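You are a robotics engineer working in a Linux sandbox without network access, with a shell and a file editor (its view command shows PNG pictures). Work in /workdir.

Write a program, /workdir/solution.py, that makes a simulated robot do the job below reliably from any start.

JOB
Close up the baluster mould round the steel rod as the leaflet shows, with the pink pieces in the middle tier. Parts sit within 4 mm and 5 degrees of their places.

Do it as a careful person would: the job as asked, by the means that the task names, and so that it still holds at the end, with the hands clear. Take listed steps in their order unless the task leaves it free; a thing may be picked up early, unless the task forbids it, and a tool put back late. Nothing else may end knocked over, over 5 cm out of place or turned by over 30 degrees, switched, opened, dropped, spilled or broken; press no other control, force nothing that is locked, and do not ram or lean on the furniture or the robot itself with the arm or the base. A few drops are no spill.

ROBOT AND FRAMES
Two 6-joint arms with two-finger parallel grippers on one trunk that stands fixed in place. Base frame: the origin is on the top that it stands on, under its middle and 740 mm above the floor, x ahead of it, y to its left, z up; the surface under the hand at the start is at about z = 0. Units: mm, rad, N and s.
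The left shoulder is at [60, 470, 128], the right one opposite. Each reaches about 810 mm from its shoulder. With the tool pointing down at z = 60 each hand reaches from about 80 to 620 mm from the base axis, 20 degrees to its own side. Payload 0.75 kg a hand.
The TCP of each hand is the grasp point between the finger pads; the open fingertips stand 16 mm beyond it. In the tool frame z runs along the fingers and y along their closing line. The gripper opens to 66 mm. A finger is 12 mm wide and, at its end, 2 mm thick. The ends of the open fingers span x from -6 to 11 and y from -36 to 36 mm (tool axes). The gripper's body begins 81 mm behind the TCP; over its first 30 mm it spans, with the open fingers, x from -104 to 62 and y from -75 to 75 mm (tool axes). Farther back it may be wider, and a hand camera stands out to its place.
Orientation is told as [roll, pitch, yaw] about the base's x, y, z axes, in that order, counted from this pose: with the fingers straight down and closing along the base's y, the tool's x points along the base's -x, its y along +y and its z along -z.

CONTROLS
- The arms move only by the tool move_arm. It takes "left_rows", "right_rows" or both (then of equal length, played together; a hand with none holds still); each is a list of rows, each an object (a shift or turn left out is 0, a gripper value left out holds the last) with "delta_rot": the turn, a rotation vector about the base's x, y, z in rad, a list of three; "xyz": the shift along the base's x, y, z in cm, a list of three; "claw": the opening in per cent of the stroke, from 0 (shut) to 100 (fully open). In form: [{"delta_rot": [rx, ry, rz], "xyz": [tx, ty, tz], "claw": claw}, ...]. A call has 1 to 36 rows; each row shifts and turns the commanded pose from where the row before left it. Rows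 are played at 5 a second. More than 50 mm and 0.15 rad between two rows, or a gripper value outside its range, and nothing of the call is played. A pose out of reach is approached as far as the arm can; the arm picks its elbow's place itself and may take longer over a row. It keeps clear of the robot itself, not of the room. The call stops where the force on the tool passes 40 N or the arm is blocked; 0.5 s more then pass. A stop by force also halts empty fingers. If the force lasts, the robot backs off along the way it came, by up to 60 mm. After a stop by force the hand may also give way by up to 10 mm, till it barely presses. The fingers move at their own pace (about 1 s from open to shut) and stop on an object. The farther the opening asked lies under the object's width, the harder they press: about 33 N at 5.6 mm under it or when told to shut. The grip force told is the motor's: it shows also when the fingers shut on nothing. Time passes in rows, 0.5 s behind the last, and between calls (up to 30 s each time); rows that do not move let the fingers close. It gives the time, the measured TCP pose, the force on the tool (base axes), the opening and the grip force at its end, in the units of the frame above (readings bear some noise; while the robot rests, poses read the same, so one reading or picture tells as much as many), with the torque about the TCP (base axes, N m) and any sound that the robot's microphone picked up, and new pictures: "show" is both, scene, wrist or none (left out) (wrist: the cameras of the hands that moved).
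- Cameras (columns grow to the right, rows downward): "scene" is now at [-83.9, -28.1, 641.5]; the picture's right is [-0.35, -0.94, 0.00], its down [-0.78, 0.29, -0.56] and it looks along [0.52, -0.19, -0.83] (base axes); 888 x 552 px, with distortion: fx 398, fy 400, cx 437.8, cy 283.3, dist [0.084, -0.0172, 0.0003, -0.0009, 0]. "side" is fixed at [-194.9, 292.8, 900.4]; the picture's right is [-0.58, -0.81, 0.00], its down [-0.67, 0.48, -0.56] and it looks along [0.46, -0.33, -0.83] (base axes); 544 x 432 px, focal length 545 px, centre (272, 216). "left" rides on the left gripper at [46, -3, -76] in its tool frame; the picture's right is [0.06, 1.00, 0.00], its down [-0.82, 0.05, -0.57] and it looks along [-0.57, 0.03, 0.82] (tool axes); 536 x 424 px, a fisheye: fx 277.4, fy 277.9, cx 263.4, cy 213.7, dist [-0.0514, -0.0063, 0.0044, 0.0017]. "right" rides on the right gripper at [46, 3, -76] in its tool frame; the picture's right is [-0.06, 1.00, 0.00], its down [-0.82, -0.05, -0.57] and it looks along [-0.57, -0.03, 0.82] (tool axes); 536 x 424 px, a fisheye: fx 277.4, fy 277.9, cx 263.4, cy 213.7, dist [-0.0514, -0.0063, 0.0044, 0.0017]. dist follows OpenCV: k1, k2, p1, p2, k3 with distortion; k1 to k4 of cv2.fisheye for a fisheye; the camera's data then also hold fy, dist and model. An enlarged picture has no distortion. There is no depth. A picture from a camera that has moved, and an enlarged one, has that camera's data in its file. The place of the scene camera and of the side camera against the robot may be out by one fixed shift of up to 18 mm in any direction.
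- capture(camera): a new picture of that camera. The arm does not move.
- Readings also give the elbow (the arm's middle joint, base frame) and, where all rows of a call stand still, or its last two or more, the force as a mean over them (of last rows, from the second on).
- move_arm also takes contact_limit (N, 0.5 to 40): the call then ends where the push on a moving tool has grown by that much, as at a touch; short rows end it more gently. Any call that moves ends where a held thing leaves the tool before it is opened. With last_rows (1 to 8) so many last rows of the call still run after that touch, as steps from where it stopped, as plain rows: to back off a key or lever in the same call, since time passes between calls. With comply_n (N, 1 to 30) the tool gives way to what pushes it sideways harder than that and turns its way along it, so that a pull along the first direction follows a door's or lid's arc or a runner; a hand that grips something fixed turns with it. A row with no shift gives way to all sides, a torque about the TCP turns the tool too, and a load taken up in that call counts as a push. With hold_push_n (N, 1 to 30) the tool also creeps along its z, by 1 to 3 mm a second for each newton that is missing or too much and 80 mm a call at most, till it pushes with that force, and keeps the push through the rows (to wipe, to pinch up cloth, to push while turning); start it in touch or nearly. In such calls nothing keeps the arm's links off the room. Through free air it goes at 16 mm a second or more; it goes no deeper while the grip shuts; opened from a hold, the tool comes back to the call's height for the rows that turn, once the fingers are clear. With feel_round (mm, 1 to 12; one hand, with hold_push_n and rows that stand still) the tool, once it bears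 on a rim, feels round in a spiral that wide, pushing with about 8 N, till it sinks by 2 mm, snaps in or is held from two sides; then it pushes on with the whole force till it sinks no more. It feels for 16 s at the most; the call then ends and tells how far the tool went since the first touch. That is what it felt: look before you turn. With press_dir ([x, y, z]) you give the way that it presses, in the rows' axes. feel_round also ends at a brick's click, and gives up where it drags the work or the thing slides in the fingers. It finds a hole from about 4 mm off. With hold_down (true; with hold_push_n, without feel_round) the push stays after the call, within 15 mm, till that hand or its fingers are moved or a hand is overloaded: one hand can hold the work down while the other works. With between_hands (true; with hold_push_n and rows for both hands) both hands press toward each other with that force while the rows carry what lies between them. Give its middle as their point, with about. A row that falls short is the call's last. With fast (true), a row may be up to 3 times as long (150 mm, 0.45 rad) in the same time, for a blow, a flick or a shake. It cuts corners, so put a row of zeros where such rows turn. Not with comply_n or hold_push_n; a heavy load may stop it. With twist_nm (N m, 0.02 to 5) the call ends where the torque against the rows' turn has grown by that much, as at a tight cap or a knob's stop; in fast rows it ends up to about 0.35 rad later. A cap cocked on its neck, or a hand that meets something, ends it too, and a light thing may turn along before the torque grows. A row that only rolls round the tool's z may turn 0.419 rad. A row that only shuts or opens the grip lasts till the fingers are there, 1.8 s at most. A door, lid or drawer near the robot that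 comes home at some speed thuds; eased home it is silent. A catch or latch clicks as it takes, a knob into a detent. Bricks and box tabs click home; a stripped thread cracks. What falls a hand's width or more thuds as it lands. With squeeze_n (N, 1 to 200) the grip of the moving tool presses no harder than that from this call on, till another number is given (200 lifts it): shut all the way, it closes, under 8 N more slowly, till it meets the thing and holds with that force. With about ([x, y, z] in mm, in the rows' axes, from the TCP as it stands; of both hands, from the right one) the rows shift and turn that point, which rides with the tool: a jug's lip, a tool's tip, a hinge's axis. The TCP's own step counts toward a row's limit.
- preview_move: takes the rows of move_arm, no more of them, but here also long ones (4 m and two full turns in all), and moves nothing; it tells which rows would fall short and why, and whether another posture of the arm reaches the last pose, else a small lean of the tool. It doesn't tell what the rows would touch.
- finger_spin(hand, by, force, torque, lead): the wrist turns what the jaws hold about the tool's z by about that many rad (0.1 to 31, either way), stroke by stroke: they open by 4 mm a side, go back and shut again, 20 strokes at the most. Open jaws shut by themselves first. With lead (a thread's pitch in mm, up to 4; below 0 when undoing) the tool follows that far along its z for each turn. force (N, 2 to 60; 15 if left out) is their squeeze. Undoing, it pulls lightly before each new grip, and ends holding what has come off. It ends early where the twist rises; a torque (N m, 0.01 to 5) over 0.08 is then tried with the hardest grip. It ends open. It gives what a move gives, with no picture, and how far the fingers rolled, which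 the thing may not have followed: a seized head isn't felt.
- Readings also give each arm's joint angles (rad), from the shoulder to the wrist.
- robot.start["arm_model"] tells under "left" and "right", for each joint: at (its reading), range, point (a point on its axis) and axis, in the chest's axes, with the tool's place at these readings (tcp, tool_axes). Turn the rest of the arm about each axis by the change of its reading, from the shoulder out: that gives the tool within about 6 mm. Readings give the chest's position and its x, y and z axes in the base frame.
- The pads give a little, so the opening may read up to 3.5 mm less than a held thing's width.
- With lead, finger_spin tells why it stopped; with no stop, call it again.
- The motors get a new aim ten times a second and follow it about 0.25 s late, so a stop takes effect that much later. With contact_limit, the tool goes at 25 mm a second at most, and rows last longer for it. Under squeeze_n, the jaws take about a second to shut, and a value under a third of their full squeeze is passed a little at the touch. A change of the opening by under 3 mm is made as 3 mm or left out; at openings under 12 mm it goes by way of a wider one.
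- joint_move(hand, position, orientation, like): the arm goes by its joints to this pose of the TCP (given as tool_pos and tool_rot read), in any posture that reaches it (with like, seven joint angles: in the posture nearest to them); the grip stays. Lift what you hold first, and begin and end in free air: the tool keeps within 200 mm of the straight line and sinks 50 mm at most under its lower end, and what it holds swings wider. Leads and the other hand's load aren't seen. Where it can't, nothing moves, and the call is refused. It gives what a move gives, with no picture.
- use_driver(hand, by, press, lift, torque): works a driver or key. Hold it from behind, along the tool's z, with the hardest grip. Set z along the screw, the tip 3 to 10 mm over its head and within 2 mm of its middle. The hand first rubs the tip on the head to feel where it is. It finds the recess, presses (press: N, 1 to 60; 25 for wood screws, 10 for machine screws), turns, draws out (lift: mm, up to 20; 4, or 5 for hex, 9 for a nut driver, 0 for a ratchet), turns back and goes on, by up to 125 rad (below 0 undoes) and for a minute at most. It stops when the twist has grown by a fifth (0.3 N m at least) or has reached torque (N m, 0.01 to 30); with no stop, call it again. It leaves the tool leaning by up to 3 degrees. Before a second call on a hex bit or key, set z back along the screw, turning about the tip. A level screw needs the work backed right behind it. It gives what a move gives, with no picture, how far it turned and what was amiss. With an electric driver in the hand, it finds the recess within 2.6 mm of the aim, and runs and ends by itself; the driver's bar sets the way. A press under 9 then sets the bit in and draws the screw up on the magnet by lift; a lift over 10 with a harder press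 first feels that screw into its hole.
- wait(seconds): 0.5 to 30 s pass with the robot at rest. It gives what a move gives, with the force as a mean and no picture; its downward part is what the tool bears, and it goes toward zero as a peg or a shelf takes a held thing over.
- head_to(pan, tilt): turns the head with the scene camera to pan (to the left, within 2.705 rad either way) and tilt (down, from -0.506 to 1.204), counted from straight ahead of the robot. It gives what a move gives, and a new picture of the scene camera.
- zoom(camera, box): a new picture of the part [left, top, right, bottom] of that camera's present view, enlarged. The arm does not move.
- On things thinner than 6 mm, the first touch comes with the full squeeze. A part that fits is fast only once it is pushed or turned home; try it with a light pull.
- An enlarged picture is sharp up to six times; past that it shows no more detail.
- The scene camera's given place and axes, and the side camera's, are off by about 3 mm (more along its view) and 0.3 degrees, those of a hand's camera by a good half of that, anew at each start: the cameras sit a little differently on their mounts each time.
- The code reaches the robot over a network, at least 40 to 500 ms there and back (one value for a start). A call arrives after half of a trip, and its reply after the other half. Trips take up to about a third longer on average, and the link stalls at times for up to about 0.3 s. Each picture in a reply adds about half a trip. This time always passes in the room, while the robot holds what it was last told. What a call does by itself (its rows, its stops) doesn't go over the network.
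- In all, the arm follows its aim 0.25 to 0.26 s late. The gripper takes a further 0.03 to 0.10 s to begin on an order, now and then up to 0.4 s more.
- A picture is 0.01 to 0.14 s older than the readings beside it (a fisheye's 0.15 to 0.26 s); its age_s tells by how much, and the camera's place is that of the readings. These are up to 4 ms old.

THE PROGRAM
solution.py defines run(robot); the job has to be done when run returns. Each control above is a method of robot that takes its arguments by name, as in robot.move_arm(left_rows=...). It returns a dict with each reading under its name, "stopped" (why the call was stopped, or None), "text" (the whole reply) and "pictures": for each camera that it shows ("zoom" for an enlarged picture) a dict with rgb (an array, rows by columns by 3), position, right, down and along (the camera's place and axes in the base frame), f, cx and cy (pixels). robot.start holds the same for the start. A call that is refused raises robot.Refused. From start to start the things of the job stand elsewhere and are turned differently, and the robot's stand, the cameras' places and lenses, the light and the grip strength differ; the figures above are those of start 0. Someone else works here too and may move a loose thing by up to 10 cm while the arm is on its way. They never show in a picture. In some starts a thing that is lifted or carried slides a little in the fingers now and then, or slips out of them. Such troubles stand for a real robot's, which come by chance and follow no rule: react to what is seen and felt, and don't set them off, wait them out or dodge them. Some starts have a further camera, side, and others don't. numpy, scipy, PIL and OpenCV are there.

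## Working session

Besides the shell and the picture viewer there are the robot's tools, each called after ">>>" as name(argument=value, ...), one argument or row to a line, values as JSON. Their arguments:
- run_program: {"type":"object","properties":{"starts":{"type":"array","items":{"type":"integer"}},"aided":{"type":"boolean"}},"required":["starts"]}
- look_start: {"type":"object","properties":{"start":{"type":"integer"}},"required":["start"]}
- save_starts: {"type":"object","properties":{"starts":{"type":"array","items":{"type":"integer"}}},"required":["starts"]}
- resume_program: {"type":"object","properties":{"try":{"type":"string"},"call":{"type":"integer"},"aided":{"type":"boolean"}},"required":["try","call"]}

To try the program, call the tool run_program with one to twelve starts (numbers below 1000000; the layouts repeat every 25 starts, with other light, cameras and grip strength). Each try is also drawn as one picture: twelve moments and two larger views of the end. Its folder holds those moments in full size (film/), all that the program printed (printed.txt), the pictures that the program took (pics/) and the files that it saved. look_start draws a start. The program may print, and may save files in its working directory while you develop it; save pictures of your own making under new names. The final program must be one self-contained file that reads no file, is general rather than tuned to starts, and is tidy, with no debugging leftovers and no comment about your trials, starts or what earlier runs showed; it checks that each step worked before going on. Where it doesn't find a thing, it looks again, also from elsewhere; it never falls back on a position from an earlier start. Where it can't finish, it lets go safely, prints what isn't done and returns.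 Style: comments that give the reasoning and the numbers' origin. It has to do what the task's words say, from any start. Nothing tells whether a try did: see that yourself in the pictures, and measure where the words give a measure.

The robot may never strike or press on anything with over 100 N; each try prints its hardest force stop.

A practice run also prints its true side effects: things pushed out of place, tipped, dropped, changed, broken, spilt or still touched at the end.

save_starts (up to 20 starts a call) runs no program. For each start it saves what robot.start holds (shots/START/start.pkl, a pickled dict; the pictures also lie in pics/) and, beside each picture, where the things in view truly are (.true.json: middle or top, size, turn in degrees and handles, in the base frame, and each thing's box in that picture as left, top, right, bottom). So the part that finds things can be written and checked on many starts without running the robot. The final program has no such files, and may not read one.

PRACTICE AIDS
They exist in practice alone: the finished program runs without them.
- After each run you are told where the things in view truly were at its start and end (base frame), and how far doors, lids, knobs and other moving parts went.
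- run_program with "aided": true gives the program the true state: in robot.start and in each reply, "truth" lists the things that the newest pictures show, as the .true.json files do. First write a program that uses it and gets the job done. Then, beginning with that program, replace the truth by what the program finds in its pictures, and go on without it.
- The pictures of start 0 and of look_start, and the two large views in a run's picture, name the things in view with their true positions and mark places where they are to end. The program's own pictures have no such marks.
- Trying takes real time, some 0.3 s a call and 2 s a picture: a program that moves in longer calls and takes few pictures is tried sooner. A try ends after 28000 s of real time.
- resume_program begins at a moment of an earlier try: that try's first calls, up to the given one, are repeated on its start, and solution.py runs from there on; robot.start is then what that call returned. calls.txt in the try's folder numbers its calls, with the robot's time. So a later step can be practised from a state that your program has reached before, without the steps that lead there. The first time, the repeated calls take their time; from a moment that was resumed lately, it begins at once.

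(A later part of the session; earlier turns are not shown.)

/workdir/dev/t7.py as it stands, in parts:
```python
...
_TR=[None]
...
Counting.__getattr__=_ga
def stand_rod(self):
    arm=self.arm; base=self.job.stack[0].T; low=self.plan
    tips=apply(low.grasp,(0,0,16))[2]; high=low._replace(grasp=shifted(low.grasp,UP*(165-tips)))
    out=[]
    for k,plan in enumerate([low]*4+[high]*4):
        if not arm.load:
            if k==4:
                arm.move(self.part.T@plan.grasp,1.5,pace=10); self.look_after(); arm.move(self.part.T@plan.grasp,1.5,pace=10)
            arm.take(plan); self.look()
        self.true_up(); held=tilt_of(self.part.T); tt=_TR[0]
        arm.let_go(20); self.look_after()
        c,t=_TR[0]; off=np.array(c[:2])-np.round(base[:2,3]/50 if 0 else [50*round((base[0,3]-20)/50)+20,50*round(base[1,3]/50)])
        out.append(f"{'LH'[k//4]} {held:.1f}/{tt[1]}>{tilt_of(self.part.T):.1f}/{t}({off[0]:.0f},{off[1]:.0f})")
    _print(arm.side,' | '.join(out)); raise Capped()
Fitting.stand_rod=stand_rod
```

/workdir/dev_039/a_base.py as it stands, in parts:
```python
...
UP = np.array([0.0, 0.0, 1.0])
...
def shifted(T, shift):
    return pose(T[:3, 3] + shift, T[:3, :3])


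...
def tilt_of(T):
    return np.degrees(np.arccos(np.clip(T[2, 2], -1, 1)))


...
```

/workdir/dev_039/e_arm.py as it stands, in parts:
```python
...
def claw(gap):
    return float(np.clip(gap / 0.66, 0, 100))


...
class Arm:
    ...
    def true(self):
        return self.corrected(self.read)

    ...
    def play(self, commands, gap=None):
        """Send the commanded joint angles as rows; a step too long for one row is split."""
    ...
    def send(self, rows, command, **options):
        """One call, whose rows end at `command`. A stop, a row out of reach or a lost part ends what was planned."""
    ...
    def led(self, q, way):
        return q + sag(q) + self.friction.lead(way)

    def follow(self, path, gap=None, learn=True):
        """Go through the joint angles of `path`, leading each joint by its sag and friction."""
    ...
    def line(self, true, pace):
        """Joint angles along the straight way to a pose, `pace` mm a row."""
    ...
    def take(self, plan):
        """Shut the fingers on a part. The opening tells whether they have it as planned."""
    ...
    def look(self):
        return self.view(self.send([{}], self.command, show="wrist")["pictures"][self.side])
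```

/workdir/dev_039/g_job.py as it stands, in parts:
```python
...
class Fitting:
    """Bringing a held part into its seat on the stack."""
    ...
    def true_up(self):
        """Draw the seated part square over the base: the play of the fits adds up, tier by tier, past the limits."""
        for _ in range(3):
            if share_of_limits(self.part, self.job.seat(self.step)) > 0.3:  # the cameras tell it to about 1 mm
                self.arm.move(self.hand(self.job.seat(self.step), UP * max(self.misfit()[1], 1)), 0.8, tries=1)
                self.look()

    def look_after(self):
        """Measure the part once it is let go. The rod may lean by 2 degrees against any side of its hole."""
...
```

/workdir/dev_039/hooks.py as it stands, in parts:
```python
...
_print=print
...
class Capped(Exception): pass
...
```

>>> run_program(
  starts=[207,95,51,59,20,61,28,84],
  aided=true,
)

```text
start 207: the program ran to its end; ended at 184 s after 117 calls; force stops 0; side effects: none; picture: runs/041_start207/film.png
truly, at the start (base frame, mm): steel rod middle [515.0, 188.0, 101.0], turned -113.0 degrees; white mould piece middle [186.0, 6.0, 25.0], turned -97.0 degrees; white mould piece middle [419.0, 203.0, 25.0], turned 95.0 degrees; blue frame middle [93.0, -231.0, 8.0], turned -70.0 degrees; pink mould piece middle [113.0, 232.0, 25.0], turned -77.0 degrees; pink mould piece middle [391.0, 74.0, 25.0], turned 97.0 degrees; blue frame middle [257.0, -457.0, 8.0], turned 121.0 degrees; white mould piece middle [307.0, 94.0, 25.0], turned -66.0 degrees; white mould piece middle [310.0, 242.0, 25.0], turned 91.0 degrees; green top plate middle [550.0, -457.0, 10.0], turned 179.0 degrees; pouring spout middle [397.0, -595.0, 19.0], turned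 123.0 degrees; rod holder middle [515.0, 188.0, 18.0], turned -113.0 degrees; leaflet middle [623.0, -91.0, 133.0], turned -95.0 degrees
truly, at the end (base frame, mm): steel rod middle [320.0, -100.0, 105.0], turned -120.0 degrees; white mould piece middle [186.0, 6.0, 25.0], turned -97.0 degrees; white mould piece middle [419.0, 203.0, 25.0], turned 95.0 degrees; blue frame middle [93.0, -231.0, 8.0], turned -70.0 degrees; pink mould piece middle [113.0, 232.0, 25.0], turned -77.0 degrees; pink mould piece middle [391.0, 74.0, 25.0], turned 97.0 degrees; blue frame middle [257.0, -457.0, 8.0], turned 121.0 degrees; white mould piece middle [307.0, 94.0, 25.0], turned -66.0 degrees; white mould piece middle [310.0, 242.0, 25.0], turned 91.0 degrees; green top plate middle [550.0, -457.0, 10.0], turned 179.0 degrees; pouring spout middle [397.0, -595.0, 19.0], turned 123.0 degrees; leaflet middle [623.0, -91.0, 133.0], turned -95.0 degrees; rod holder middle [514.0, 188.0, 18.0], turned -113.0 degrees
left L 0.2/0>0.2/0(0,0) | L 0.3/0>0.3/0(0,0) | L 0.2/0>2.2/2(3,1) | L 0.2/0>2.0/2(3,-1) | H 0.3/0>2.0/2(-3,1) | H 0.1/0>0.3/0(0,0) | H 0.3/0>2.1/2(-3,1) | H 0.1/0>0.2/0(0,0)
left 11 calls 117 real 327 cpu 58

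start 95: the program ran to its end; ended at 263 s after 135 calls; force stops 0; side effects: none; picture: runs/041_start95/film.png
truly, at the start (base frame, mm): steel rod middle [492.0, 341.0, 101.0], turned -103.0 degrees; white mould piece middle [146.0, 227.0, 25.0], turned -65.0 degrees; white mould piece middle [394.0, 484.0, 25.0], turned 76.0 degrees; blue frame middle [268.0, -59.0, 8.0], turned 167.0 degrees; pink mould piece middle [231.0, 461.0, 25.0], turned -81.0 degrees; pink mould piece middle [433.0, 213.0, 25.0], turned 117.0 degrees; blue frame middle [176.0, -244.0, 8.0], turned -125.0 degrees; white mould piece middle [317.0, 296.0, 25.0], turned -77.0 degrees; white mould piece middle [298.0, 434.0, 25.0], turned 91.0 degrees; green top plate middle [454.0, -142.0, 10.0], turned -85.0 degrees; pouring spout middle [314.0, -307.0, 19.0], turned 15.0 degrees; rod holder middle [492.0, 341.0, 18.0], turned -103.0 degrees
truly, at the end (base frame, mm): steel rod middle [323.0, 103.0, 105.0], turned -149.0 degrees; white mould piece middle [146.0, 227.0, 25.0], turned -65.0 degrees; white mould piece middle [394.0, 484.0, 25.0], turned 76.0 degrees; blue frame middle [268.0, -59.0, 8.0], turned 167.0 degrees; pink mould piece middle [231.0, 461.0, 25.0], turned -81.0 degrees; pink mould piece middle [433.0, 213.0, 25.0], turned 117.0 degrees; blue frame middle [176.0, -244.0, 8.0], turned -125.0 degrees; white mould piece middle [317.0, 296.0, 25.0], turned -77.0 degrees; white mould piece middle [298.0, 434.0, 25.0], turned 91.0 degrees; green top plate middle [454.0, -142.0, 10.0], turned -85.0 degrees; pouring spout middle [314.0, -307.0, 19.0], turned 15.0 degrees; leaflet middle [641.0, 113.0, 133.0], turned -90.0 degrees; rod holder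 middle [494.0, 341.0, 18.0], turned -103.0 degrees
left L 1.0/1>2.4/2(3,1) | L 0.0/0>0.2/0(0,0) | L 0.3/0>2.7/3(-3,3) | L 0.6/1>2.5/2(2,3) | H 1.6/1>1.2/2(-2,-1) | H 2.1/0>2.8/2(3,1) | H 3.9/2>3.5/3(3,3) | H 3.9/2>3.5/3(3,3)
left 11 calls 135 real 465 cpu 84

start 51: the program ran to its end; ended at 215 s after 131 calls; force stops 0; side effects: none; picture: runs/041_start51/film.png
truly, at the start (base frame, mm): steel rod middle [531.0, 145.0, 101.0], turned -71.0 degrees; white mould piece middle [168.0, 84.0, 25.0], turned -98.0 degrees; white mould piece middle [422.0, 208.0, 25.0], turned 91.0 degrees; blue frame middle [96.0, -181.0, 8.0], turned 99.0 degrees; pink mould piece middle [255.0, 258.0, 25.0], turned -73.0 degrees; pink mould piece middle [372.0, 75.0, 25.0], turned 127.0 degrees; blue frame middle [320.0, -508.0, 8.0], turned 53.0 degrees; white mould piece middle [245.0, 80.0, 25.0], turned -87.0 degrees; white mould piece middle [341.0, 251.0, 25.0], turned 94.0 degrees; green top plate middle [469.0, -285.0, 10.0], turned -94.0 degrees; pouring spout middle [554.0, -529.0, 19.0], turned -34.0 degrees; rod holder middle [531.0, 145.0, 18.0], turned -71.0 degrees; leaflet middle [647.0, -154.0, 133.0], turned -88.0 degrees
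truly, at the end (base frame, mm): steel rod middle [320.0, -100.0, 105.0], turned -84.0 degrees; white mould piece middle [168.0, 84.0, 25.0], turned -98.0 degrees; white mould piece middle [422.0, 208.0, 25.0], turned 91.0 degrees; blue frame middle [96.0, -181.0, 8.0], turned 99.0 degrees; pink mould piece middle [255.0, 258.0, 25.0], turned -73.0 degrees; pink mould piece middle [372.0, 75.0, 25.0], turned 127.0 degrees; blue frame middle [320.0, -508.0, 8.0], turned 53.0 degrees; white mould piece middle [245.0, 80.0, 25.0], turned -87.0 degrees; white mould piece middle [341.0, 251.0, 25.0], turned 94.0 degrees; green top plate middle [469.0, -285.0, 10.0], turned -94.0 degrees; pouring spout middle [554.0, -529.0, 19.0], turned -34.0 degrees; leaflet middle [647.0, -154.0, 133.0], turned -88.0 degrees; rod holder middle [526.0, 147.0, 18.0], turned -71.0 degrees
left L 0.2/0>1.8/2(-3,-1) | L 0.3/0>2.6/2(-2,3) | L 0.2/0>0.3/0(0,0) | L 0.2/0>2.4/3(-3,-3) | H 0.4/0>0.4/0(0,0) | H 0.5/0>0.4/0(0,0) | H 0.5/0>0.6/0(0,0) | H 0.7/0>0.4/0(0,0)
left 11 calls 131 real 375 cpu 60

start 59: the program ran to its end; ended at 321 s after 213 calls; force stops 0; side effects: none; picture: runs/041_start59/film.png
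truly, at the start (base frame, mm): steel rod middle [548.0, 170.0, 101.0], turned -77.0 degrees; white mould piece middle [140.0, 17.0, 25.0], turned -122.0 degrees; white mould piece middle [427.0, 197.0, 25.0], turned 89.0 degrees; blue frame middle [129.0, -151.0, 8.0], turned 18.0 degrees; pink mould piece middle [109.0, 208.0, 25.0], turned -82.0 degrees; pink mould piece middle [454.0, -3.0, 25.0], turned 118.0 degrees; blue frame middle [264.0, -339.0, 8.0], turned -156.0 degrees; white mould piece middle [255.0, 111.0, 25.0], turned -89.0 degrees; white mould piece middle [302.0, 237.0, 25.0], turned 100.0 degrees; green top plate middle [458.0, -303.0, 10.0], turned -90.0 degrees; pouring spout middle [526.0, -564.0, 19.0], turned 113.0 degrees; leaflet middle [658.0, -173.0, 133.0], turned -92.0 degrees; rod holder middle [548.0, 170.0, 18.0], turned -77.0 degrees
truly, at the end (base frame, mm): steel rod middle [320.0, -100.0, 105.0], turned -136.0 degrees; white mould piece middle [140.0, 17.0, 25.0], turned -122.0 degrees; white mould piece middle [427.0, 197.0, 25.0], turned 89.0 degrees; blue frame middle [129.0, -151.0, 8.0], turned 18.0 degrees; pink mould piece middle [109.0, 208.0, 25.0], turned -82.0 degrees; pink mould piece middle [454.0, -3.0, 25.0], turned 118.0 degrees; blue frame middle [264.0, -339.0, 8.0], turned -156.0 degrees; white mould piece middle [255.0, 111.0, 25.0], turned -89.0 degrees; white mould piece middle [302.0, 237.0, 25.0], turned 100.0 degrees; green top plate middle [458.0, -303.0, 10.0], turned -90.0 degrees; pouring spout middle [526.0, -564.0, 19.0], turned 113.0 degrees; leaflet middle [658.0, -173.0, 133.0], turned -92.0 degrees; rod holder middle [545.0, 172.0, 18.0], turned -76.0 degrees
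setback: the fingers shut to 0.0 mm on the rod
right L 0.1/0>0.3/0(0,0) | L 0.3/0>1.4/2(1,-3) | L 0.5/0>0.3/0(0,0) | L 0.6/1>2.1/2(-2,-3) | H 0.1/0>0.2/0(0,0) | H 0.2/0>0.4/0(0,0) | H 0.2/0>0.2/0(0,0) | H 0.2/0>0.3/0(0,0)
left 11 calls 213 real 565 cpu 105

start 20: the program ran to its end; ended at 259 s after 139 calls; force stops 0; side effects: none; picture: runs/041_start20/film.png
truly, at the start (base frame, mm): steel rod middle [492.0, 341.0, 101.0], turned -103.0 degrees; white mould piece middle [146.0, 227.0, 25.0], turned -65.0 degrees; white mould piece middle [394.0, 484.0, 25.0], turned 76.0 degrees; blue frame middle [268.0, -59.0, 8.0], turned 167.0 degrees; pink mould piece middle [231.0, 461.0, 25.0], turned -81.0 degrees; pink mould piece middle [433.0, 213.0, 25.0], turned 117.0 degrees; blue frame middle [176.0, -244.0, 8.0], turned -125.0 degrees; white mould piece middle [317.0, 296.0, 25.0], turned -77.0 degrees; white mould piece middle [298.0, 434.0, 25.0], turned 91.0 degrees; green top plate middle [454.0, -142.0, 10.0], turned -85.0 degrees; pouring spout middle [314.0, -307.0, 19.0], turned 15.0 degrees; rod holder middle [492.0, 341.0, 18.0], turned -103.0 degrees; leaflet middle [641.0, 113.0, 133.0], turned -90.0 degrees
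truly, at the end (base frame, mm): steel rod middle [320.0, 100.0, 105.0], turned -149.0 degrees; white mould piece middle [146.0, 227.0, 25.0], turned -65.0 degrees; white mould piece middle [394.0, 484.0, 25.0], turned 76.0 degrees; blue frame middle [268.0, -59.0, 8.0], turned 167.0 degrees; pink mould piece middle [231.0, 461.0, 25.0], turned -81.0 degrees; pink mould piece middle [433.0, 213.0, 25.0], turned 117.0 degrees; blue frame middle [176.0, -244.0, 8.0], turned -125.0 degrees; white mould piece middle [317.0, 296.0, 25.0], turned -77.0 degrees; white mould piece middle [298.0, 434.0, 25.0], turned 91.0 degrees; green top plate middle [454.0, -142.0, 10.0], turned -85.0 degrees; pouring spout middle [314.0, -307.0, 19.0], turned 15.0 degrees; leaflet middle [641.0, 113.0, 133.0], turned -90.0 degrees; rod holder middle [491.0, 341.0, 18.0], turned -103.0 degrees
left L 0.6/1>1.7/2(0,-3) | L 0.4/0>2.1/2(-3,0) | L 0.3/1>2.0/2(-3,1) | L 0.5/1>0.1/0(0,0) | H 0.2/0>0.0/0(0,0) | H 0.5/1>0.0/0(0,0) | H 0.1/0>2.0/2(3,1) | H 0.1/0>0.0/0(0,0)
left 11 calls 139 real 452 cpu 76

start 61: the program ran to its end; ended at 186 s after 130 calls; force stops 0; side effects: none; picture: runs/041_start61/film.png
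truly, at the start (base frame, mm): steel rod middle [541.0, 308.0, 101.0], turned -71.0 degrees; white mould piece middle [178.0, 94.0, 25.0], turned -113.0 degrees; white mould piece middle [408.0, 321.0, 25.0], turned 102.0 degrees; blue frame middle [158.0, -98.0, 8.0], turned -88.0 degrees; pink mould piece middle [148.0, 242.0, 25.0], turned -55.0 degrees; pink mould piece middle [457.0, 196.0, 25.0], turned 117.0 degrees; blue frame middle [233.0, -320.0, 8.0], turned 35.0 degrees; white mould piece middle [307.0, 203.0, 25.0], turned -76.0 degrees; white mould piece middle [313.0, 343.0, 25.0], turned 95.0 degrees; green top plate middle [437.0, -191.0, 10.0], turned 107.0 degrees; pouring spout middle [589.0, -347.0, 19.0], turned -180.0 degrees; leaflet middle [657.0, 39.0, 133.0], turned -91.0 degrees; rod holder middle [541.0, 308.0, 18.0], turned -71.0 degrees
truly, at the end (base frame, mm): steel rod middle [320.0, 0.0, 105.0], turned -121.0 degrees; white mould piece middle [178.0, 94.0, 25.0], turned -113.0 degrees; white mould piece middle [408.0, 321.0, 25.0], turned 102.0 degrees; blue frame middle [158.0, -98.0, 8.0], turned -88.0 degrees; pink mould piece middle [148.0, 242.0, 25.0], turned -55.0 degrees; pink mould piece middle [457.0, 196.0, 25.0], turned 117.0 degrees; blue frame middle [233.0, -320.0, 8.0], turned 35.0 degrees; white mould piece middle [307.0, 203.0, 25.0], turned -76.0 degrees; white mould piece middle [313.0, 343.0, 25.0], turned 95.0 degrees; green top plate middle [437.0, -191.0, 10.0], turned 107.0 degrees; pouring spout middle [589.0, -347.0, 19.0], turned -180.0 degrees; leaflet middle [657.0, 39.0, 133.0], turned -91.0 degrees; rod holder middle [539.0, 308.0, 18.0], turned -71.0 degrees
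left L 0.4/0>1.6/2(-1,2) | L 0.1/0>0.4/0(1,-1) | L 0.3/0>0.1/0(0,0) | L 0.4/0>0.2/0(0,0) | H 0.1/0>2.9/3(3,-3) | H 0.2/0>2.1/2(0,-3) | H 0.4/0>1.8/2(3,0) | H 0.4/0>0.1/0(0,0)
left 11 calls 130 real 374 cpu 67

start 28: the program ran to its end; ended at 215 s after 135 calls; force stops 0; side effects: none; picture: runs/041_start28/film.png
truly, at the start (base frame, mm): steel rod middle [508.0, 132.0, 101.0], turned -99.0 degrees; white mould piece middle [107.0, -35.0, 25.0], turned -117.0 degrees; white mould piece middle [404.0, 202.0, 25.0], turned 60.0 degrees; blue frame middle [128.0, -229.0, 8.0], turned -121.0 degrees; pink mould piece middle [113.0, 227.0, 25.0], turned -108.0 degrees; pink mould piece middle [352.0, 63.0, 25.0], turned 78.0 degrees; blue frame middle [371.0, -465.0, 8.0], turned -66.0 degrees; white mould piece middle [190.0, 89.0, 25.0], turned -105.0 degrees; white mould piece middle [309.0, 245.0, 25.0], turned 83.0 degrees; green top plate middle [459.0, -196.0, 10.0], turned -103.0 degrees; pouring spout middle [612.0, -468.0, 19.0], turned -38.0 degrees; rod holder middle [508.0, 132.0, 18.0], turned -99.0 degrees; leaflet middle [664.0, -128.0, 133.0], turned -87.0 degrees
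truly, at the end (base frame, mm): steel rod middle [323.0, -103.0, 105.0], turned -130.0 degrees; white mould piece middle [107.0, -35.0, 25.0], turned -117.0 degrees; white mould piece middle [404.0, 202.0, 25.0], turned 60.0 degrees; blue frame middle [128.0, -229.0, 8.0], turned -121.0 degrees; pink mould piece middle [113.0, 227.0, 25.0], turned -108.0 degrees; pink mould piece middle [352.0, 63.0, 25.0], turned 78.0 degrees; blue frame middle [371.0, -465.0, 8.0], turned -66.0 degrees; white mould piece middle [190.0, 89.0, 25.0], turned -105.0 degrees; white mould piece middle [309.0, 245.0, 25.0], turned 83.0 degrees; green top plate middle [459.0, -196.0, 10.0], turned -103.0 degrees; pouring spout middle [612.0, -468.0, 19.0], turned -38.0 degrees; rod holder middle [503.0, 133.0, 18.0], turned -99.0 degrees; leaflet middle [664.0, -128.0, 133.0], turned -87.0 degrees
left L 0.5/0>1.4/2(-2,-2) | L 0.5/1>1.8/2(1,2) | L 0.2/0>0.3/0(0,0) | L 0.3/0>0.2/0(0,0) | H 0.2/0>0.3/0(0,0) | H 0.2/0>0.3/0(0,0) | H 0.4/0>0.3/0(0,0) | H 0.4/0>2.5/3(3,-3)
left 11 calls 135 real 398 cpu 70

start 84: the program ran to its end; ended at 178 s after 123 calls; force stops 0; side effects: none; picture: runs/041_start84/film.png
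truly, at the start (base frame, mm): steel rod middle [548.0, 170.0, 101.0], turned -77.0 degrees; white mould piece middle [140.0, 17.0, 25.0], turned -122.0 degrees; white mould piece middle [427.0, 197.0, 25.0], turned 89.0 degrees; blue frame middle [129.0, -151.0, 8.0], turned 18.0 degrees; pink mould piece middle [109.0, 208.0, 25.0], turned -82.0 degrees; pink mould piece middle [454.0, -3.0, 25.0], turned 118.0 degrees; blue frame middle [264.0, -339.0, 8.0], turned -156.0 degrees; white mould piece middle [255.0, 111.0, 25.0], turned -89.0 degrees; white mould piece middle [302.0, 237.0, 25.0], turned 100.0 degrees; green top plate middle [458.0, -303.0, 10.0], turned -90.0 degrees; pouring spout middle [526.0, -564.0, 19.0], turned 113.0 degrees; rod holder middle [548.0, 170.0, 18.0], turned -77.0 degrees; leaflet middle [658.0, -173.0, 133.0], turned -92.0 degrees
truly, at the end (base frame, mm): steel rod middle [320.0, -100.0, 105.0], turned -105.0 degrees; white mould piece middle [140.0, 17.0, 25.0], turned -122.0 degrees; white mould piece middle [427.0, 197.0, 25.0], turned 89.0 degrees; blue frame middle [129.0, -151.0, 8.0], turned 18.0 degrees; pink mould piece middle [109.0, 208.0, 25.0], turned -82.0 degrees; pink mould piece middle [454.0, -3.0, 25.0], turned 118.0 degrees; blue frame middle [264.0, -339.0, 8.0], turned -156.0 degrees; white mould piece middle [255.0, 111.0, 25.0], turned -89.0 degrees; white mould piece middle [302.0, 237.0, 25.0], turned 100.0 degrees; green top plate middle [458.0, -303.0, 10.0], turned -90.0 degrees; pouring spout middle [526.0, -564.0, 19.0], turned 113.0 degrees; leaflet middle [658.0, -173.0, 133.0], turned -92.0 degrees; rod holder middle [547.0, 171.0, 18.0], turned -77.0 degrees
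left L 0.4/1>1.9/2(3,-1) | L 0.4/0>1.7/2(-3,0) | L 0.7/1>2.6/3(-3,-3) | L 0.2/0>2.7/2(3,2) | H 0.2/0>2.1/2(-3,-1) | H 0.3/0>0.2/0(0,0) | H 0.2/0>2.4/2(-3,2) | H 0.2/0>0.2/0(0,0)
left 11 calls 123 real 335 cpu 61
```

```bash
cd /workdir && grep -n -B14 -A3 "shut to" runs/041_start59/log.txt | cut -c1-210; python3 - <<'E'
s=open('/workdir/dev/t7.py').read()
i=s.index('def stand_rod')
s=s[:i]+'''def stand_rod(self):
    arm=self.arm; base=self.job.stack[0].T; plan=self.plan
    out=[]
    for k in range(9):
        mode='BCD'[k%3]
        if not arm.load:
            arm.take(plan); self.look()
        self.true_up(); held=tilt_of(self.part.T); w=arm.opening
        arm.play([arm.led(arm.q,0)]*2); arm.load=None
        if mode in 'CD': arm.send([{},{},{},{}],arm.command,squeeze_n=2)
        w2=arm.opening
        if mode in 'BC': arm.send([{'claw':claw(10)}]+[{}]*6,arm.command)
        w3=arm.opening
        arm.send([{'claw':claw(26)},{}],arm.command,squeeze_n=200)
        self.look_after()
        c,t=_TR[0]; off=np.array(c[:2])-[50*round((base[0,3]-20)/50)+20,50*round(base[1,3]/50)]
        out.append(f"{mode} {held:.1f}>{tilt_of(self.part.T):.1f}/{t}"+(f"({off[0]:.0f},{off[1]:.0f})" if t else '')+(f" w{w},{w2},{w3}" if k==1 else ''))
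    _print(arm.side,np.round(arm.true[:2,1],1),' | '.join(out)); raise Capped()
Fitting.stand_rod=stand_rod
'''
open('/workdir/dev/t8.py','w').write(s)
E
./build.sh dev/hooks.py dev/t8.py
```

```text
49-[82 t130]   see x10 3.0s m0.87 86/134 88/190 91/332 dh [ 0.  -0.1  0.1  0.  -0.  -0. ] in[ 0.  -2.8  0.2 -0.6  1.6 -0.3] OFF[-0.2 -0.2  0.5][-0.3 -0.2  0.2]
50-[84 t136]   grip 26.9
51-[86 t137]   see x9 0.9s m0.85 84/157 87/196 89/331 dh [ 0.4  0.1 -0.1 -0.   0.3 -0.1] REST[-0.1 -0.2  0.1][-0.3  0.1 -0. ]
52-[88 t142]   move 2 [1.  0.3]
53-[90 t143]   see x9 0.7s m0.85 86/136 86/200 92/113 dh [-1.   1.6 -0.4  0.  -0.2 -0.2] REST[ 0.2 -0.2 -0. ][-0.3  0.  -0. ]
54-[91 t145]   move 1 [0.9 0.3]
55-[92 t147]   grip 7.0
56-[94 t148]   see x7 2.1s m0.86 90/111 84/190 94/108 dh [ 0.9  0.2 -0.3 -0.2  0.3 -0.2] in[ 0.  -3.1 95.1  1.7  0.5 -0.2] OFF[ 0.7 -0.4 -0.1][-0.8 -1.  -0. ]
57-[95 t151]   move 1 [2.4 0.4]
58-[97 t152]   see x7 1.9s m0.86 89/111 85/192 95/99 dh [-0.3  0.5 -0.1 -0.  -0.  -0. ] in[ 0.6 -2.8 94.4  1.5  1.5 -0.2] OFF[ 0.5  0.2 -0.3][ 0.6 -0.2  0. ]
59-[99 t157]   grip 26.9
60-[101 t158]   see x9 0.6s m0.87 89/134 85/204 95/105 dh [-0.8 -0.9  0.5  0.3 -0.2  0.2] REST[0.1 0.4 0.1][ 1.8 -1.2 -0. ]
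61-[102 t160]   grip 0.0
62-[103 t162]   grip 33.9
63:[103 t162] PRINT setback: the fingers shut to 0.0 mm on the rod
64-[104 t165]   move 1 [2.1 0.3]
65-[105 t171]   travel left miss [-0.2  0.3  6.6] q [0.0, -0.16, 1.55, -0.0, 1.73, -0.0]
66-[117 t171] TRACE rod loose [312.4 -92.8  10.2] r[  0.1   1.9 -89.8]
2183 solution.py
```

>>> run_program(
  starts=[207,95,51,20,28,84],
  aided=true,
)

```text
start 207: the program ran to its end; ended at 224 s after 138 calls; force stops 0; side effects: none; picture: runs/042_start207/film.png
truly, at the start (base frame, mm): steel rod middle [515.0, 188.0, 101.0], turned -113.0 degrees; white mould piece middle [186.0, 6.0, 25.0], turned -97.0 degrees; white mould piece middle [419.0, 203.0, 25.0], turned 95.0 degrees; blue frame middle [93.0, -231.0, 8.0], turned -70.0 degrees; pink mould piece middle [113.0, 232.0, 25.0], turned -77.0 degrees; pink mould piece middle [391.0, 74.0, 25.0], turned 97.0 degrees; blue frame middle [257.0, -457.0, 8.0], turned 121.0 degrees; white mould piece middle [307.0, 94.0, 25.0], turned -66.0 degrees; white mould piece middle [310.0, 242.0, 25.0], turned 91.0 degrees; green top plate middle [550.0, -457.0, 10.0], turned 179.0 degrees; pouring spout middle [397.0, -595.0, 19.0], turned 123.0 degrees; rod holder middle [515.0, 188.0, 18.0], turned -113.0 degrees; leaflet middle [623.0, -91.0, 133.0], turned -95.0 degrees
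truly, at the end (base frame, mm): steel rod middle [320.0, -100.0, 105.0], turned -118.0 degrees; white mould piece middle [186.0, 6.0, 25.0], turned -97.0 degrees; white mould piece middle [419.0, 203.0, 25.0], turned 95.0 degrees; blue frame middle [93.0, -231.0, 8.0], turned -70.0 degrees; pink mould piece middle [113.0, 232.0, 25.0], turned -77.0 degrees; pink mould piece middle [391.0, 74.0, 25.0], turned 97.0 degrees; blue frame middle [257.0, -457.0, 8.0], turned 121.0 degrees; white mould piece middle [307.0, 94.0, 25.0], turned -66.0 degrees; white mould piece middle [310.0, 242.0, 25.0], turned 91.0 degrees; green top plate middle [550.0, -457.0, 10.0], turned 179.0 degrees; pouring spout middle [397.0, -595.0, 19.0], turned 123.0 degrees; leaflet middle [623.0, -91.0, 133.0], turned -95.0 degrees; rod holder middle [512.0, 189.0, 18.0], turned -113.0 degrees
left [ 0.9 -0.5] B 0.1>1.8/2(-2,1) | C 0.1>2.6/3(-3,2) w6.8,7.6,9.9 | D 0.6>0.2/0 | B 0.5>0.4/0 | C 0.5>0.2/0 | D 0.2>2.0/2(-3,-2) | B 0.5>0.2/0 | C 0.6>2.1/2(0,3) | D 0.3>0.3/0
left 11 calls 138 real 365 cpu 66

start 95: the program ran to its end; ended at 292 s after 150 calls; force stops 0; side effects: none; picture: runs/042_start95/film.png
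truly, at the start (base frame, mm): steel rod middle [492.0, 341.0, 101.0], turned -103.0 degrees; white mould piece middle [146.0, 227.0, 25.0], turned -65.0 degrees; white mould piece middle [394.0, 484.0, 25.0], turned 76.0 degrees; blue frame middle [268.0, -59.0, 8.0], turned 167.0 degrees; pink mould piece middle [231.0, 461.0, 25.0], turned -81.0 degrees; pink mould piece middle [433.0, 213.0, 25.0], turned 117.0 degrees; blue frame middle [176.0, -244.0, 8.0], turned -125.0 degrees; white mould piece middle [317.0, 296.0, 25.0], turned -77.0 degrees; white mould piece middle [298.0, 434.0, 25.0], turned 91.0 degrees; green top plate middle [454.0, -142.0, 10.0], turned -85.0 degrees; pouring spout middle [314.0, -307.0, 19.0], turned 15.0 degrees; rod holder middle [492.0, 341.0, 18.0], turned -103.0 degrees
truly, at the end (base frame, mm): steel rod middle [320.0, 100.0, 105.0], turned -145.0 degrees; white mould piece middle [146.0, 227.0, 25.0], turned -65.0 degrees; white mould piece middle [394.0, 484.0, 25.0], turned 76.0 degrees; blue frame middle [268.0, -59.0, 8.0], turned 167.0 degrees; pink mould piece middle [231.0, 461.0, 25.0], turned -81.0 degrees; pink mould piece middle [433.0, 213.0, 25.0], turned 117.0 degrees; blue frame middle [176.0, -244.0, 8.0], turned -125.0 degrees; white mould piece middle [317.0, 296.0, 25.0], turned -77.0 degrees; white mould piece middle [298.0, 434.0, 25.0], turned 91.0 degrees; green top plate middle [454.0, -142.0, 10.0], turned -85.0 degrees; pouring spout middle [314.0, -307.0, 19.0], turned 15.0 degrees; rod holder middle [494.0, 342.0, 18.0], turned -103.0 degrees; leaflet middle [641.0, 113.0, 133.0], turned -90.0 degrees
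left [ 0.5 -0.8] B 0.7>0.2/0 | C 1.1>2.9/3(-3,-3) w6.8,7.6,9.7 | D 0.5>2.0/2(-1,3) | B 0.5>2.2/2(-3,2) | C 0.7>0.3/0 | D 0.4>0.3/0 | B 0.6>2.8/3(3,3) | C 0.1>1.7/2(-2,-2) | D 0.6>0.3/0
left 11 calls 150 real 449 cpu 86

start 51: the program ran to its end; ended at 243 s after 143 calls; force stops 0; side effects: none; picture: runs/042_start51/film.png
truly, at the start (base frame, mm): steel rod middle [531.0, 145.0, 101.0], turned -71.0 degrees; white mould piece middle [168.0, 84.0, 25.0], turned -98.0 degrees; white mould piece middle [422.0, 208.0, 25.0], turned 91.0 degrees; blue frame middle [96.0, -181.0, 8.0], turned 99.0 degrees; pink mould piece middle [255.0, 258.0, 25.0], turned -73.0 degrees; pink mould piece middle [372.0, 75.0, 25.0], turned 127.0 degrees; blue frame middle [320.0, -508.0, 8.0], turned 53.0 degrees; white mould piece middle [245.0, 80.0, 25.0], turned -87.0 degrees; white mould piece middle [341.0, 251.0, 25.0], turned 94.0 degrees; green top plate middle [469.0, -285.0, 10.0], turned -94.0 degrees; pouring spout middle [554.0, -529.0, 19.0], turned -34.0 degrees; rod holder middle [531.0, 145.0, 18.0], turned -71.0 degrees; leaflet middle [647.0, -154.0, 133.0], turned -88.0 degrees
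truly, at the end (base frame, mm): steel rod middle [320.0, -100.0, 105.0], turned -76.0 degrees; white mould piece middle [168.0, 84.0, 25.0], turned -98.0 degrees; white mould piece middle [422.0, 208.0, 25.0], turned 91.0 degrees; blue frame middle [96.0, -181.0, 8.0], turned 99.0 degrees; pink mould piece middle [255.0, 258.0, 25.0], turned -73.0 degrees; pink mould piece middle [372.0, 75.0, 25.0], turned 127.0 degrees; blue frame middle [320.0, -508.0, 8.0], turned 53.0 degrees; white mould piece middle [245.0, 80.0, 25.0], turned -87.0 degrees; white mould piece middle [341.0, 251.0, 25.0], turned 94.0 degrees; green top plate middle [469.0, -285.0, 10.0], turned -94.0 degrees; pouring spout middle [554.0, -529.0, 19.0], turned -34.0 degrees; leaflet middle [647.0, -154.0, 133.0], turned -88.0 degrees; rod holder middle [529.0, 147.0, 18.0], turned -71.0 degrees
left [ 0.8 -0.5] B 0.2>0.2/0 | C 0.3>0.3/0 w6.9,7.8,7.8 | D 0.3>0.4/0 | B 0.4>2.7/3(-3,2) | C 0.7>2.0/2(-3,0) | D 0.6>0.2/0 | B 0.1>0.3/0 | C 0.4>3.0/3(-3,3) | D 0.3>0.3/0
left 11 calls 143 real 378 cpu 64

start 20: the program ran to its end; ended at 280 s after 149 calls; force stops 0; side effects: none; picture: runs/042_start20/film.png
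truly, at the start (base frame, mm): steel rod middle [492.0, 341.0, 101.0], turned -103.0 degrees; white mould piece middle [146.0, 227.0, 25.0], turned -65.0 degrees; white mould piece middle [394.0, 484.0, 25.0], turned 76.0 degrees; blue frame middle [268.0, -59.0, 8.0], turned 167.0 degrees; pink mould piece middle [231.0, 461.0, 25.0], turned -81.0 degrees; pink mould piece middle [433.0, 213.0, 25.0], turned 117.0 degrees; blue frame middle [176.0, -244.0, 8.0], turned -125.0 degrees; white mould piece middle [317.0, 296.0, 25.0], turned -77.0 degrees; white mould piece middle [298.0, 434.0, 25.0], turned 91.0 degrees; green top plate middle [454.0, -142.0, 10.0], turned -85.0 degrees; pouring spout middle [314.0, -307.0, 19.0], turned 15.0 degrees; rod holder middle [492.0, 341.0, 18.0], turned -103.0 degrees; leaflet middle [641.0, 113.0, 133.0], turned -90.0 degrees
truly, at the end (base frame, mm): steel rod middle [320.0, 100.0, 105.0], turned -142.0 degrees; white mould piece middle [146.0, 227.0, 25.0], turned -65.0 degrees; white mould piece middle [394.0, 484.0, 25.0], turned 76.0 degrees; blue frame middle [268.0, -59.0, 8.0], turned 167.0 degrees; pink mould piece middle [231.0, 461.0, 25.0], turned -81.0 degrees; pink mould piece middle [433.0, 213.0, 25.0], turned 117.0 degrees; blue frame middle [176.0, -244.0, 8.0], turned -125.0 degrees; white mould piece middle [317.0, 296.0, 25.0], turned -77.0 degrees; white mould piece middle [298.0, 434.0, 25.0], turned 91.0 degrees; green top plate middle [454.0, -142.0, 10.0], turned -85.0 degrees; pouring spout middle [314.0, -307.0, 19.0], turned 15.0 degrees; rod holder middle [491.0, 341.0, 18.0], turned -103.0 degrees; leaflet middle [641.0, 113.0, 133.0], turned -90.0 degrees
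left [ 0.5 -0.9] B 0.5>0.1/0 | C 0.4>2.6/3(3,-2) w6.6,7.7,9.8 | D 0.0>0.1/0 | B 0.8>0.0/0 | C 0.1>3.0/3(3,3) | D 0.3>0.1/0 | B 0.3>2.8/3(-3,-3) | C 0.1>2.9/3(-3,-3) | D 0.6>0.1/0
left 11 calls 149 real 434 cpu 74

start 28: the program ran to its end; ended at 209 s after 139 calls; force stops 0; side effects: none; picture: runs/042_start28/film.png
truly, at the start (base frame, mm): steel rod middle [508.0, 132.0, 101.0], turned -99.0 degrees; white mould piece middle [107.0, -35.0, 25.0], turned -117.0 degrees; white mould piece middle [404.0, 202.0, 25.0], turned 60.0 degrees; blue frame middle [128.0, -229.0, 8.0], turned -121.0 degrees; pink mould piece middle [113.0, 227.0, 25.0], turned -108.0 degrees; pink mould piece middle [352.0, 63.0, 25.0], turned 78.0 degrees; blue frame middle [371.0, -465.0, 8.0], turned -66.0 degrees; white mould piece middle [190.0, 89.0, 25.0], turned -105.0 degrees; white mould piece middle [309.0, 245.0, 25.0], turned 83.0 degrees; green top plate middle [459.0, -196.0, 10.0], turned -103.0 degrees; pouring spout middle [612.0, -468.0, 19.0], turned -38.0 degrees; rod holder middle [508.0, 132.0, 18.0], turned -99.0 degrees; leaflet middle [664.0, -128.0, 133.0], turned -87.0 degrees
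truly, at the end (base frame, mm): steel rod middle [320.0, -103.0, 105.0], turned -124.0 degrees; white mould piece middle [107.0, -35.0, 25.0], turned -117.0 degrees; white mould piece middle [404.0, 202.0, 25.0], turned 60.0 degrees; blue frame middle [128.0, -229.0, 8.0], turned -121.0 degrees; pink mould piece middle [113.0, 227.0, 25.0], turned -108.0 degrees; pink mould piece middle [352.0, 63.0, 25.0], turned 78.0 degrees; blue frame middle [371.0, -465.0, 8.0], turned -66.0 degrees; white mould piece middle [190.0, 89.0, 25.0], turned -105.0 degrees; white mould piece middle [309.0, 245.0, 25.0], turned 83.0 degrees; green top plate middle [459.0, -196.0, 10.0], turned -103.0 degrees; pouring spout middle [612.0, -468.0, 19.0], turned -38.0 degrees; rod holder middle [505.0, 133.0, 18.0], turned -99.0 degrees; leaflet middle [664.0, -128.0, 133.0], turned -87.0 degrees
left [ 0.9 -0.5] B 0.7>0.3/0 | C 0.3>0.3/0 w6.5,7.6,10.6 | D 0.3>0.5/0 | B 0.4>0.3/0 | C 0.2>0.3/0 | D 0.2>0.4/0 | B 0.4>0.4/0 | C 0.1>2.6/2(1,3) | D 0.5>1.5/2(0,-3)
left 11 calls 139 real 355 cpu 64

start 84: the program ran to its end; ended at 208 s after 145 calls; force stops 0; side effects: none; picture: runs/042_start84/film.png
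truly, at the start (base frame, mm): steel rod middle [548.0, 170.0, 101.0], turned -77.0 degrees; white mould piece middle [140.0, 17.0, 25.0], turned -122.0 degrees; white mould piece middle [427.0, 197.0, 25.0], turned 89.0 degrees; blue frame middle [129.0, -151.0, 8.0], turned 18.0 degrees; pink mould piece middle [109.0, 208.0, 25.0], turned -82.0 degrees; pink mould piece middle [454.0, -3.0, 25.0], turned 118.0 degrees; blue frame middle [264.0, -339.0, 8.0], turned -156.0 degrees; white mould piece middle [255.0, 111.0, 25.0], turned -89.0 degrees; white mould piece middle [302.0, 237.0, 25.0], turned 100.0 degrees; green top plate middle [458.0, -303.0, 10.0], turned -90.0 degrees; pouring spout middle [526.0, -564.0, 19.0], turned 113.0 degrees; rod holder middle [548.0, 170.0, 18.0], turned -77.0 degrees; leaflet middle [658.0, -173.0, 133.0], turned -92.0 degrees
truly, at the end (base frame, mm): steel rod middle [319.0, -99.0, 105.0], turned -107.0 degrees; white mould piece middle [140.0, 17.0, 25.0], turned -122.0 degrees; white mould piece middle [427.0, 197.0, 25.0], turned 89.0 degrees; blue frame middle [129.0, -151.0, 8.0], turned 18.0 degrees; pink mould piece middle [109.0, 208.0, 25.0], turned -82.0 degrees; pink mould piece middle [454.0, -3.0, 25.0], turned 118.0 degrees; blue frame middle [264.0, -339.0, 8.0], turned -156.0 degrees; white mould piece middle [255.0, 111.0, 25.0], turned -89.0 degrees; white mould piece middle [302.0, 237.0, 25.0], turned 100.0 degrees; green top plate middle [458.0, -303.0, 10.0], turned -90.0 degrees; pouring spout middle [526.0, -564.0, 19.0], turned 113.0 degrees; leaflet middle [658.0, -173.0, 133.0], turned -92.0 degrees; rod holder middle [546.0, 171.0, 18.0], turned -77.0 degrees
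left [ 0.9 -0.5] B 0.2>0.2/0 | C 0.3>2.4/2(2,3) w7.3,7.6,9.6 | D 0.4>0.2/0 | B 0.2>2.2/2(0,3) | C 0.1>1.7/2(-1,-3) | D 0.7>1.6/2(0,-3) | B 0.3>2.1/2(1,3) | C 0.4>0.2/0 | D 0.2>1.3/1(-1,1)
left 11 calls 145 real 361 cpu 64
```

```bash
cd /workdir && python3 - <<'E'
s=open('/workdir/dev/t8.py').read()
s=s.replace("mode='BCD'[k%3]","mode='EFG'[k%3]").replace("for k in range(9)","for k in range(12)")
s=s.replace("""        arm.play([arm.led(arm.q,0)]*2); arm.load=None
        if mode in 'CD': arm.send([{},{},{},{}],arm.command,squeeze_n=2)
""","""        if mode=='F': arm.send([{},{}],arm.command,squeeze_n=3); arm.follow(arm.line(shifted(arm.true,UP*-3),3),learn=False)
        arm.play([arm.led(arm.q,0)]*2); arm.load=None
        arm.send([{}]*8,arm.command,squeeze_n=1 if mode in 'EF' else 2)
""")
s=s.replace("        if mode in 'BC': arm.send([{'claw':claw(10)}]+[{}]*6,arm.command)\n","")
s=s.replace("arm.send([{'claw':claw(26)},{}],arm.command,squeeze_n=200)","arm.send([{'claw':claw(26)},{}],arm.command,**({} if mode in 'EF' else dict(squeeze_n=200))); arm.send([{}],arm.command,squeeze_n=200)")
s=s.replace("if k==1","if k==0")
open('/workdir/dev/t8.py','w').write(s)
E
./build.sh dev/hooks.py dev/t8.py
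```

```text
2183 solution.py
```

>>> run_program(
  starts=[207,95,51,84],
  aided=true,
)

```text
start 207: the program ran to its end; ended at 282 s after 182 calls; force stops 0; side effects: none; picture: runs/043_start207/film.png
truly, at the start (base frame, mm): steel rod middle [515.0, 188.0, 101.0], turned -113.0 degrees; white mould piece middle [186.0, 6.0, 25.0], turned -97.0 degrees; white mould piece middle [419.0, 203.0, 25.0], turned 95.0 degrees; blue frame middle [93.0, -231.0, 8.0], turned -70.0 degrees; pink mould piece middle [113.0, 232.0, 25.0], turned -77.0 degrees; pink mould piece middle [391.0, 74.0, 25.0], turned 97.0 degrees; blue frame middle [257.0, -457.0, 8.0], turned 121.0 degrees; white mould piece middle [307.0, 94.0, 25.0], turned -66.0 degrees; white mould piece middle [310.0, 242.0, 25.0], turned 91.0 degrees; green top plate middle [550.0, -457.0, 10.0], turned 179.0 degrees; pouring spout middle [397.0, -595.0, 19.0], turned 123.0 degrees; rod holder middle [515.0, 188.0, 18.0], turned -113.0 degrees; leaflet middle [623.0, -91.0, 133.0], turned -95.0 degrees
truly, at the end (base frame, mm): steel rod middle [320.0, -100.0, 105.0], turned -123.0 degrees; white mould piece middle [186.0, 6.0, 25.0], turned -97.0 degrees; white mould piece middle [419.0, 203.0, 25.0], turned 95.0 degrees; blue frame middle [93.0, -231.0, 8.0], turned -70.0 degrees; pink mould piece middle [113.0, 232.0, 25.0], turned -77.0 degrees; pink mould piece middle [391.0, 74.0, 25.0], turned 97.0 degrees; blue frame middle [257.0, -457.0, 8.0], turned 121.0 degrees; white mould piece middle [307.0, 94.0, 25.0], turned -66.0 degrees; white mould piece middle [310.0, 242.0, 25.0], turned 91.0 degrees; green top plate middle [550.0, -457.0, 10.0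], turned 179.0 degrees; pouring spout middle [397.0, -595.0, 19.0], turned 123.0 degrees; leaflet middle [623.0, -91.0, 133.0], turned -95.0 degrees; rod holder middle [514.0, 189.0, 18.0], turned -113.0 degrees
left [ 0.9 -0.5] E 0.8>0.2/0 w6.5,7.6,7.6 | F 0.2>0.2/0 | G 0.1>2.7/3(3,-3) | E 0.6>0.2/0 | F 0.2>2.2/2(-3,-2) | G 0.3>0.3/0 | E 0.4>1.8/2(-2,1) | F 0.4>0.2/0 | G 0.6>2.7/2(2,3) | E 0.4>0.2/0 | F 0.3>0.2/0 | G 0.3>0.2/0
left 11 calls 182 real 431 cpu 75

start 95: the program ran to its end; ended at 593 s after 314 calls; force stops 0; side effects: none; picture: runs/043_start95/film.png
truly, at the start (base frame, mm): steel rod middle [492.0, 341.0, 101.0], turned -103.0 degrees; white mould piece middle [146.0, 227.0, 25.0], turned -65.0 degrees; white mould piece middle [394.0, 484.0, 25.0], turned 76.0 degrees; blue frame middle [268.0, -59.0, 8.0], turned 167.0 degrees; pink mould piece middle [231.0, 461.0, 25.0], turned -81.0 degrees; pink mould piece middle [433.0, 213.0, 25.0], turned 117.0 degrees; blue frame middle [176.0, -244.0, 8.0], turned -125.0 degrees; white mould piece middle [317.0, 296.0, 25.0], turned -77.0 degrees; white mould piece middle [298.0, 434.0, 25.0], turned 91.0 degrees; green top plate middle [454.0, -142.0, 10.0], turned -85.0 degrees; pouring spout middle [314.0, -307.0, 19.0], turned 15.0 degrees; rod holder middle [492.0, 341.0, 18.0], turned -103.0 degrees
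truly, at the end (base frame, mm): steel rod middle [320.0, 100.0, 105.0], turned -153.0 degrees; white mould piece middle [146.0, 227.0, 25.0], turned -65.0 degrees; white mould piece middle [394.0, 484.0, 25.0], turned 76.0 degrees; blue frame middle [268.0, -59.0, 8.0], turned 167.0 degrees; pink mould piece middle [231.0, 461.0, 25.0], turned -81.0 degrees; pink mould piece middle [433.0, 213.0, 25.0], turned 117.0 degrees; blue frame middle [176.0, -244.0, 8.0], turned -125.0 degrees; white mould piece middle [317.0, 296.0, 25.0], turned -77.0 degrees; white mould piece middle [298.0, 434.0, 25.0], turned 91.0 degrees; green top plate middle [454.0, -142.0, 10.0], turned -85.0 degrees; pouring spout middle [314.0, -307.0, 19.0], turned 15.0 degrees; leaflet middle [641.0, 113.0, 133.0], turned -90.0 degrees; rod holder middle [494.0, 341.0, 18.0], turned -103.0 degrees
setback: the fingers shut to 0.0 mm on the rod
right [-1.  -0.3] E 0.2>0.1/0 w6.6,7.7,7.7 | F 0.3>2.1/2(-1,3) | G 0.7>0.2/0 | E 0.4>1.5/1(0,-2) | F 0.7>0.2/0 | G 0.3>2.3/2(-3,-2) | E 0.6>0.1/0 | F 0.5>1.5/2(1,2) | G 0.5>0.2/0 | E 0.3>0.2/0 | F 0.3>0.2/0 | G 0.1>0.2/0
left 11 calls 314 real 782 cpu 147

start 51: the program ran to its end; ended at 303 s after 188 calls; force stops 0; side effects: none; picture: runs/043_start51/film.png
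truly, at the start (base frame, mm): steel rod middle [531.0, 145.0, 101.0], turned -71.0 degrees; white mould piece middle [168.0, 84.0, 25.0], turned -98.0 degrees; white mould piece middle [422.0, 208.0, 25.0], turned 91.0 degrees; blue frame middle [96.0, -181.0, 8.0], turned 99.0 degrees; pink mould piece middle [255.0, 258.0, 25.0], turned -73.0 degrees; pink mould piece middle [372.0, 75.0, 25.0], turned 127.0 degrees; blue frame middle [320.0, -508.0, 8.0], turned 53.0 degrees; white mould piece middle [245.0, 80.0, 25.0], turned -87.0 degrees; white mould piece middle [341.0, 251.0, 25.0], turned 94.0 degrees; green top plate middle [469.0, -285.0, 10.0], turned -94.0 degrees; pouring spout middle [554.0, -529.0, 19.0], turned -34.0 degrees; rod holder middle [531.0, 145.0, 18.0], turned -71.0 degrees; leaflet middle [647.0, -154.0, 133.0], turned -88.0 degrees
truly, at the end (base frame, mm): steel rod middle [320.0, -100.0, 105.0], turned -86.0 degrees; white mould piece middle [168.0, 84.0, 25.0], turned -98.0 degrees; white mould piece middle [422.0, 208.0, 25.0], turned 91.0 degrees; blue frame middle [96.0, -181.0, 8.0], turned 99.0 degrees; pink mould piece middle [255.0, 258.0, 25.0], turned -73.0 degrees; pink mould piece middle [372.0, 75.0, 25.0], turned 127.0 degrees; blue frame middle [320.0, -508.0, 8.0], turned 53.0 degrees; white mould piece middle [245.0, 80.0, 25.0], turned -87.0 degrees; white mould piece middle [341.0, 251.0, 25.0], turned 94.0 degrees; green top plate middle [469.0, -285.0, 10.0], turned -94.0 degrees; pouring spout middle [554.0, -529.0, 19.0], turned -34.0 degrees; leaflet middle [647.0, -154.0, 133.0], turned -88.0 degrees; rod holder middle [528.0, 147.0, 18.0], turned -71.0 degrees
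left [ 0.9 -0.5] E 0.3>1.4/2(-1,-2) w6.9,7.8,7.8 | F 0.2>0.3/0 | G 0.6>0.2/0 | E 0.3>1.6/1(-2,1) | F 0.4>2.6/2(-2,3) | G 0.2>0.3/0 | E 0.4>2.0/2(2,-2) | F 0.4>0.3/0 | G 0.6>0.3/0 | E 0.3>0.3/0 | F 0.6>0.3/0 | G 0.5>0.2/0
left 11 calls 188 real 451 cpu 77

start 84: the program ran to its end; ended at 256 s after 179 calls; force stops 0; side effects: none; picture: runs/043_start84/film.png
truly, at the start (base frame, mm): steel rod middle [548.0, 170.0, 101.0], turned -77.0 degrees; white mould piece middle [140.0, 17.0, 25.0], turned -122.0 degrees; white mould piece middle [427.0, 197.0, 25.0], turned 89.0 degrees; blue frame middle [129.0, -151.0, 8.0], turned 18.0 degrees; pink mould piece middle [109.0, 208.0, 25.0], turned -82.0 degrees; pink mould piece middle [454.0, -3.0, 25.0], turned 118.0 degrees; blue frame middle [264.0, -339.0, 8.0], turned -156.0 degrees; white mould piece middle [255.0, 111.0, 25.0], turned -89.0 degrees; white mould piece middle [302.0, 237.0, 25.0], turned 100.0 degrees; green top plate middle [458.0, -303.0, 10.0], turned -90.0 degrees; pouring spout middle [526.0, -564.0, 19.0], turned 113.0 degrees; rod holder middle [548.0, 170.0, 18.0], turned -77.0 degrees; leaflet middle [658.0, -173.0, 133.0], turned -92.0 degrees
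truly, at the end (base frame, mm): steel rod middle [320.0, -100.0, 105.0], turned -105.0 degrees; white mould piece middle [140.0, 17.0, 25.0], turned -122.0 degrees; white mould piece middle [427.0, 197.0, 25.0], turned 89.0 degrees; blue frame middle [129.0, -151.0, 8.0], turned 18.0 degrees; pink mould piece middle [109.0, 208.0, 25.0], turned -82.0 degrees; pink mould piece middle [454.0, -3.0, 25.0], turned 118.0 degrees; blue frame middle [264.0, -339.0, 8.0], turned -156.0 degrees; white mould piece middle [255.0, 111.0, 25.0], turned -89.0 degrees; white mould piece middle [302.0, 237.0, 25.0], turned 100.0 degrees; green top plate middle [458.0, -303.0, 10.0], turned -90.0 degrees; pouring spout middle [526.0, -564.0, 19.0], turned 113.0 degrees; leaflet middle [658.0, -173.0, 133.0], turned -92.0 degrees; rod holder middle [546.0, 171.0, 18.0], turned -77.0 degrees
left [ 0.9 -0.5] E 0.3>0.2/0 w7.3,7.9,7.9 | F 0.2>0.2/0 | G 0.2>0.2/0 | E 0.3>0.2/0 | F 0.4>0.2/0 | G 0.2>0.2/0 | E 0.3>1.9/2(-3,0) | F 0.8>1.7/2(0,-3) | G 0.5>2.1/2(-3,-2) | E 0.2>2.2/2(3,-1) | F 0.5>1.8/2(0,-3) | G 0.4>0.2/0
left 11 calls 179 real 401 cpu 73
```

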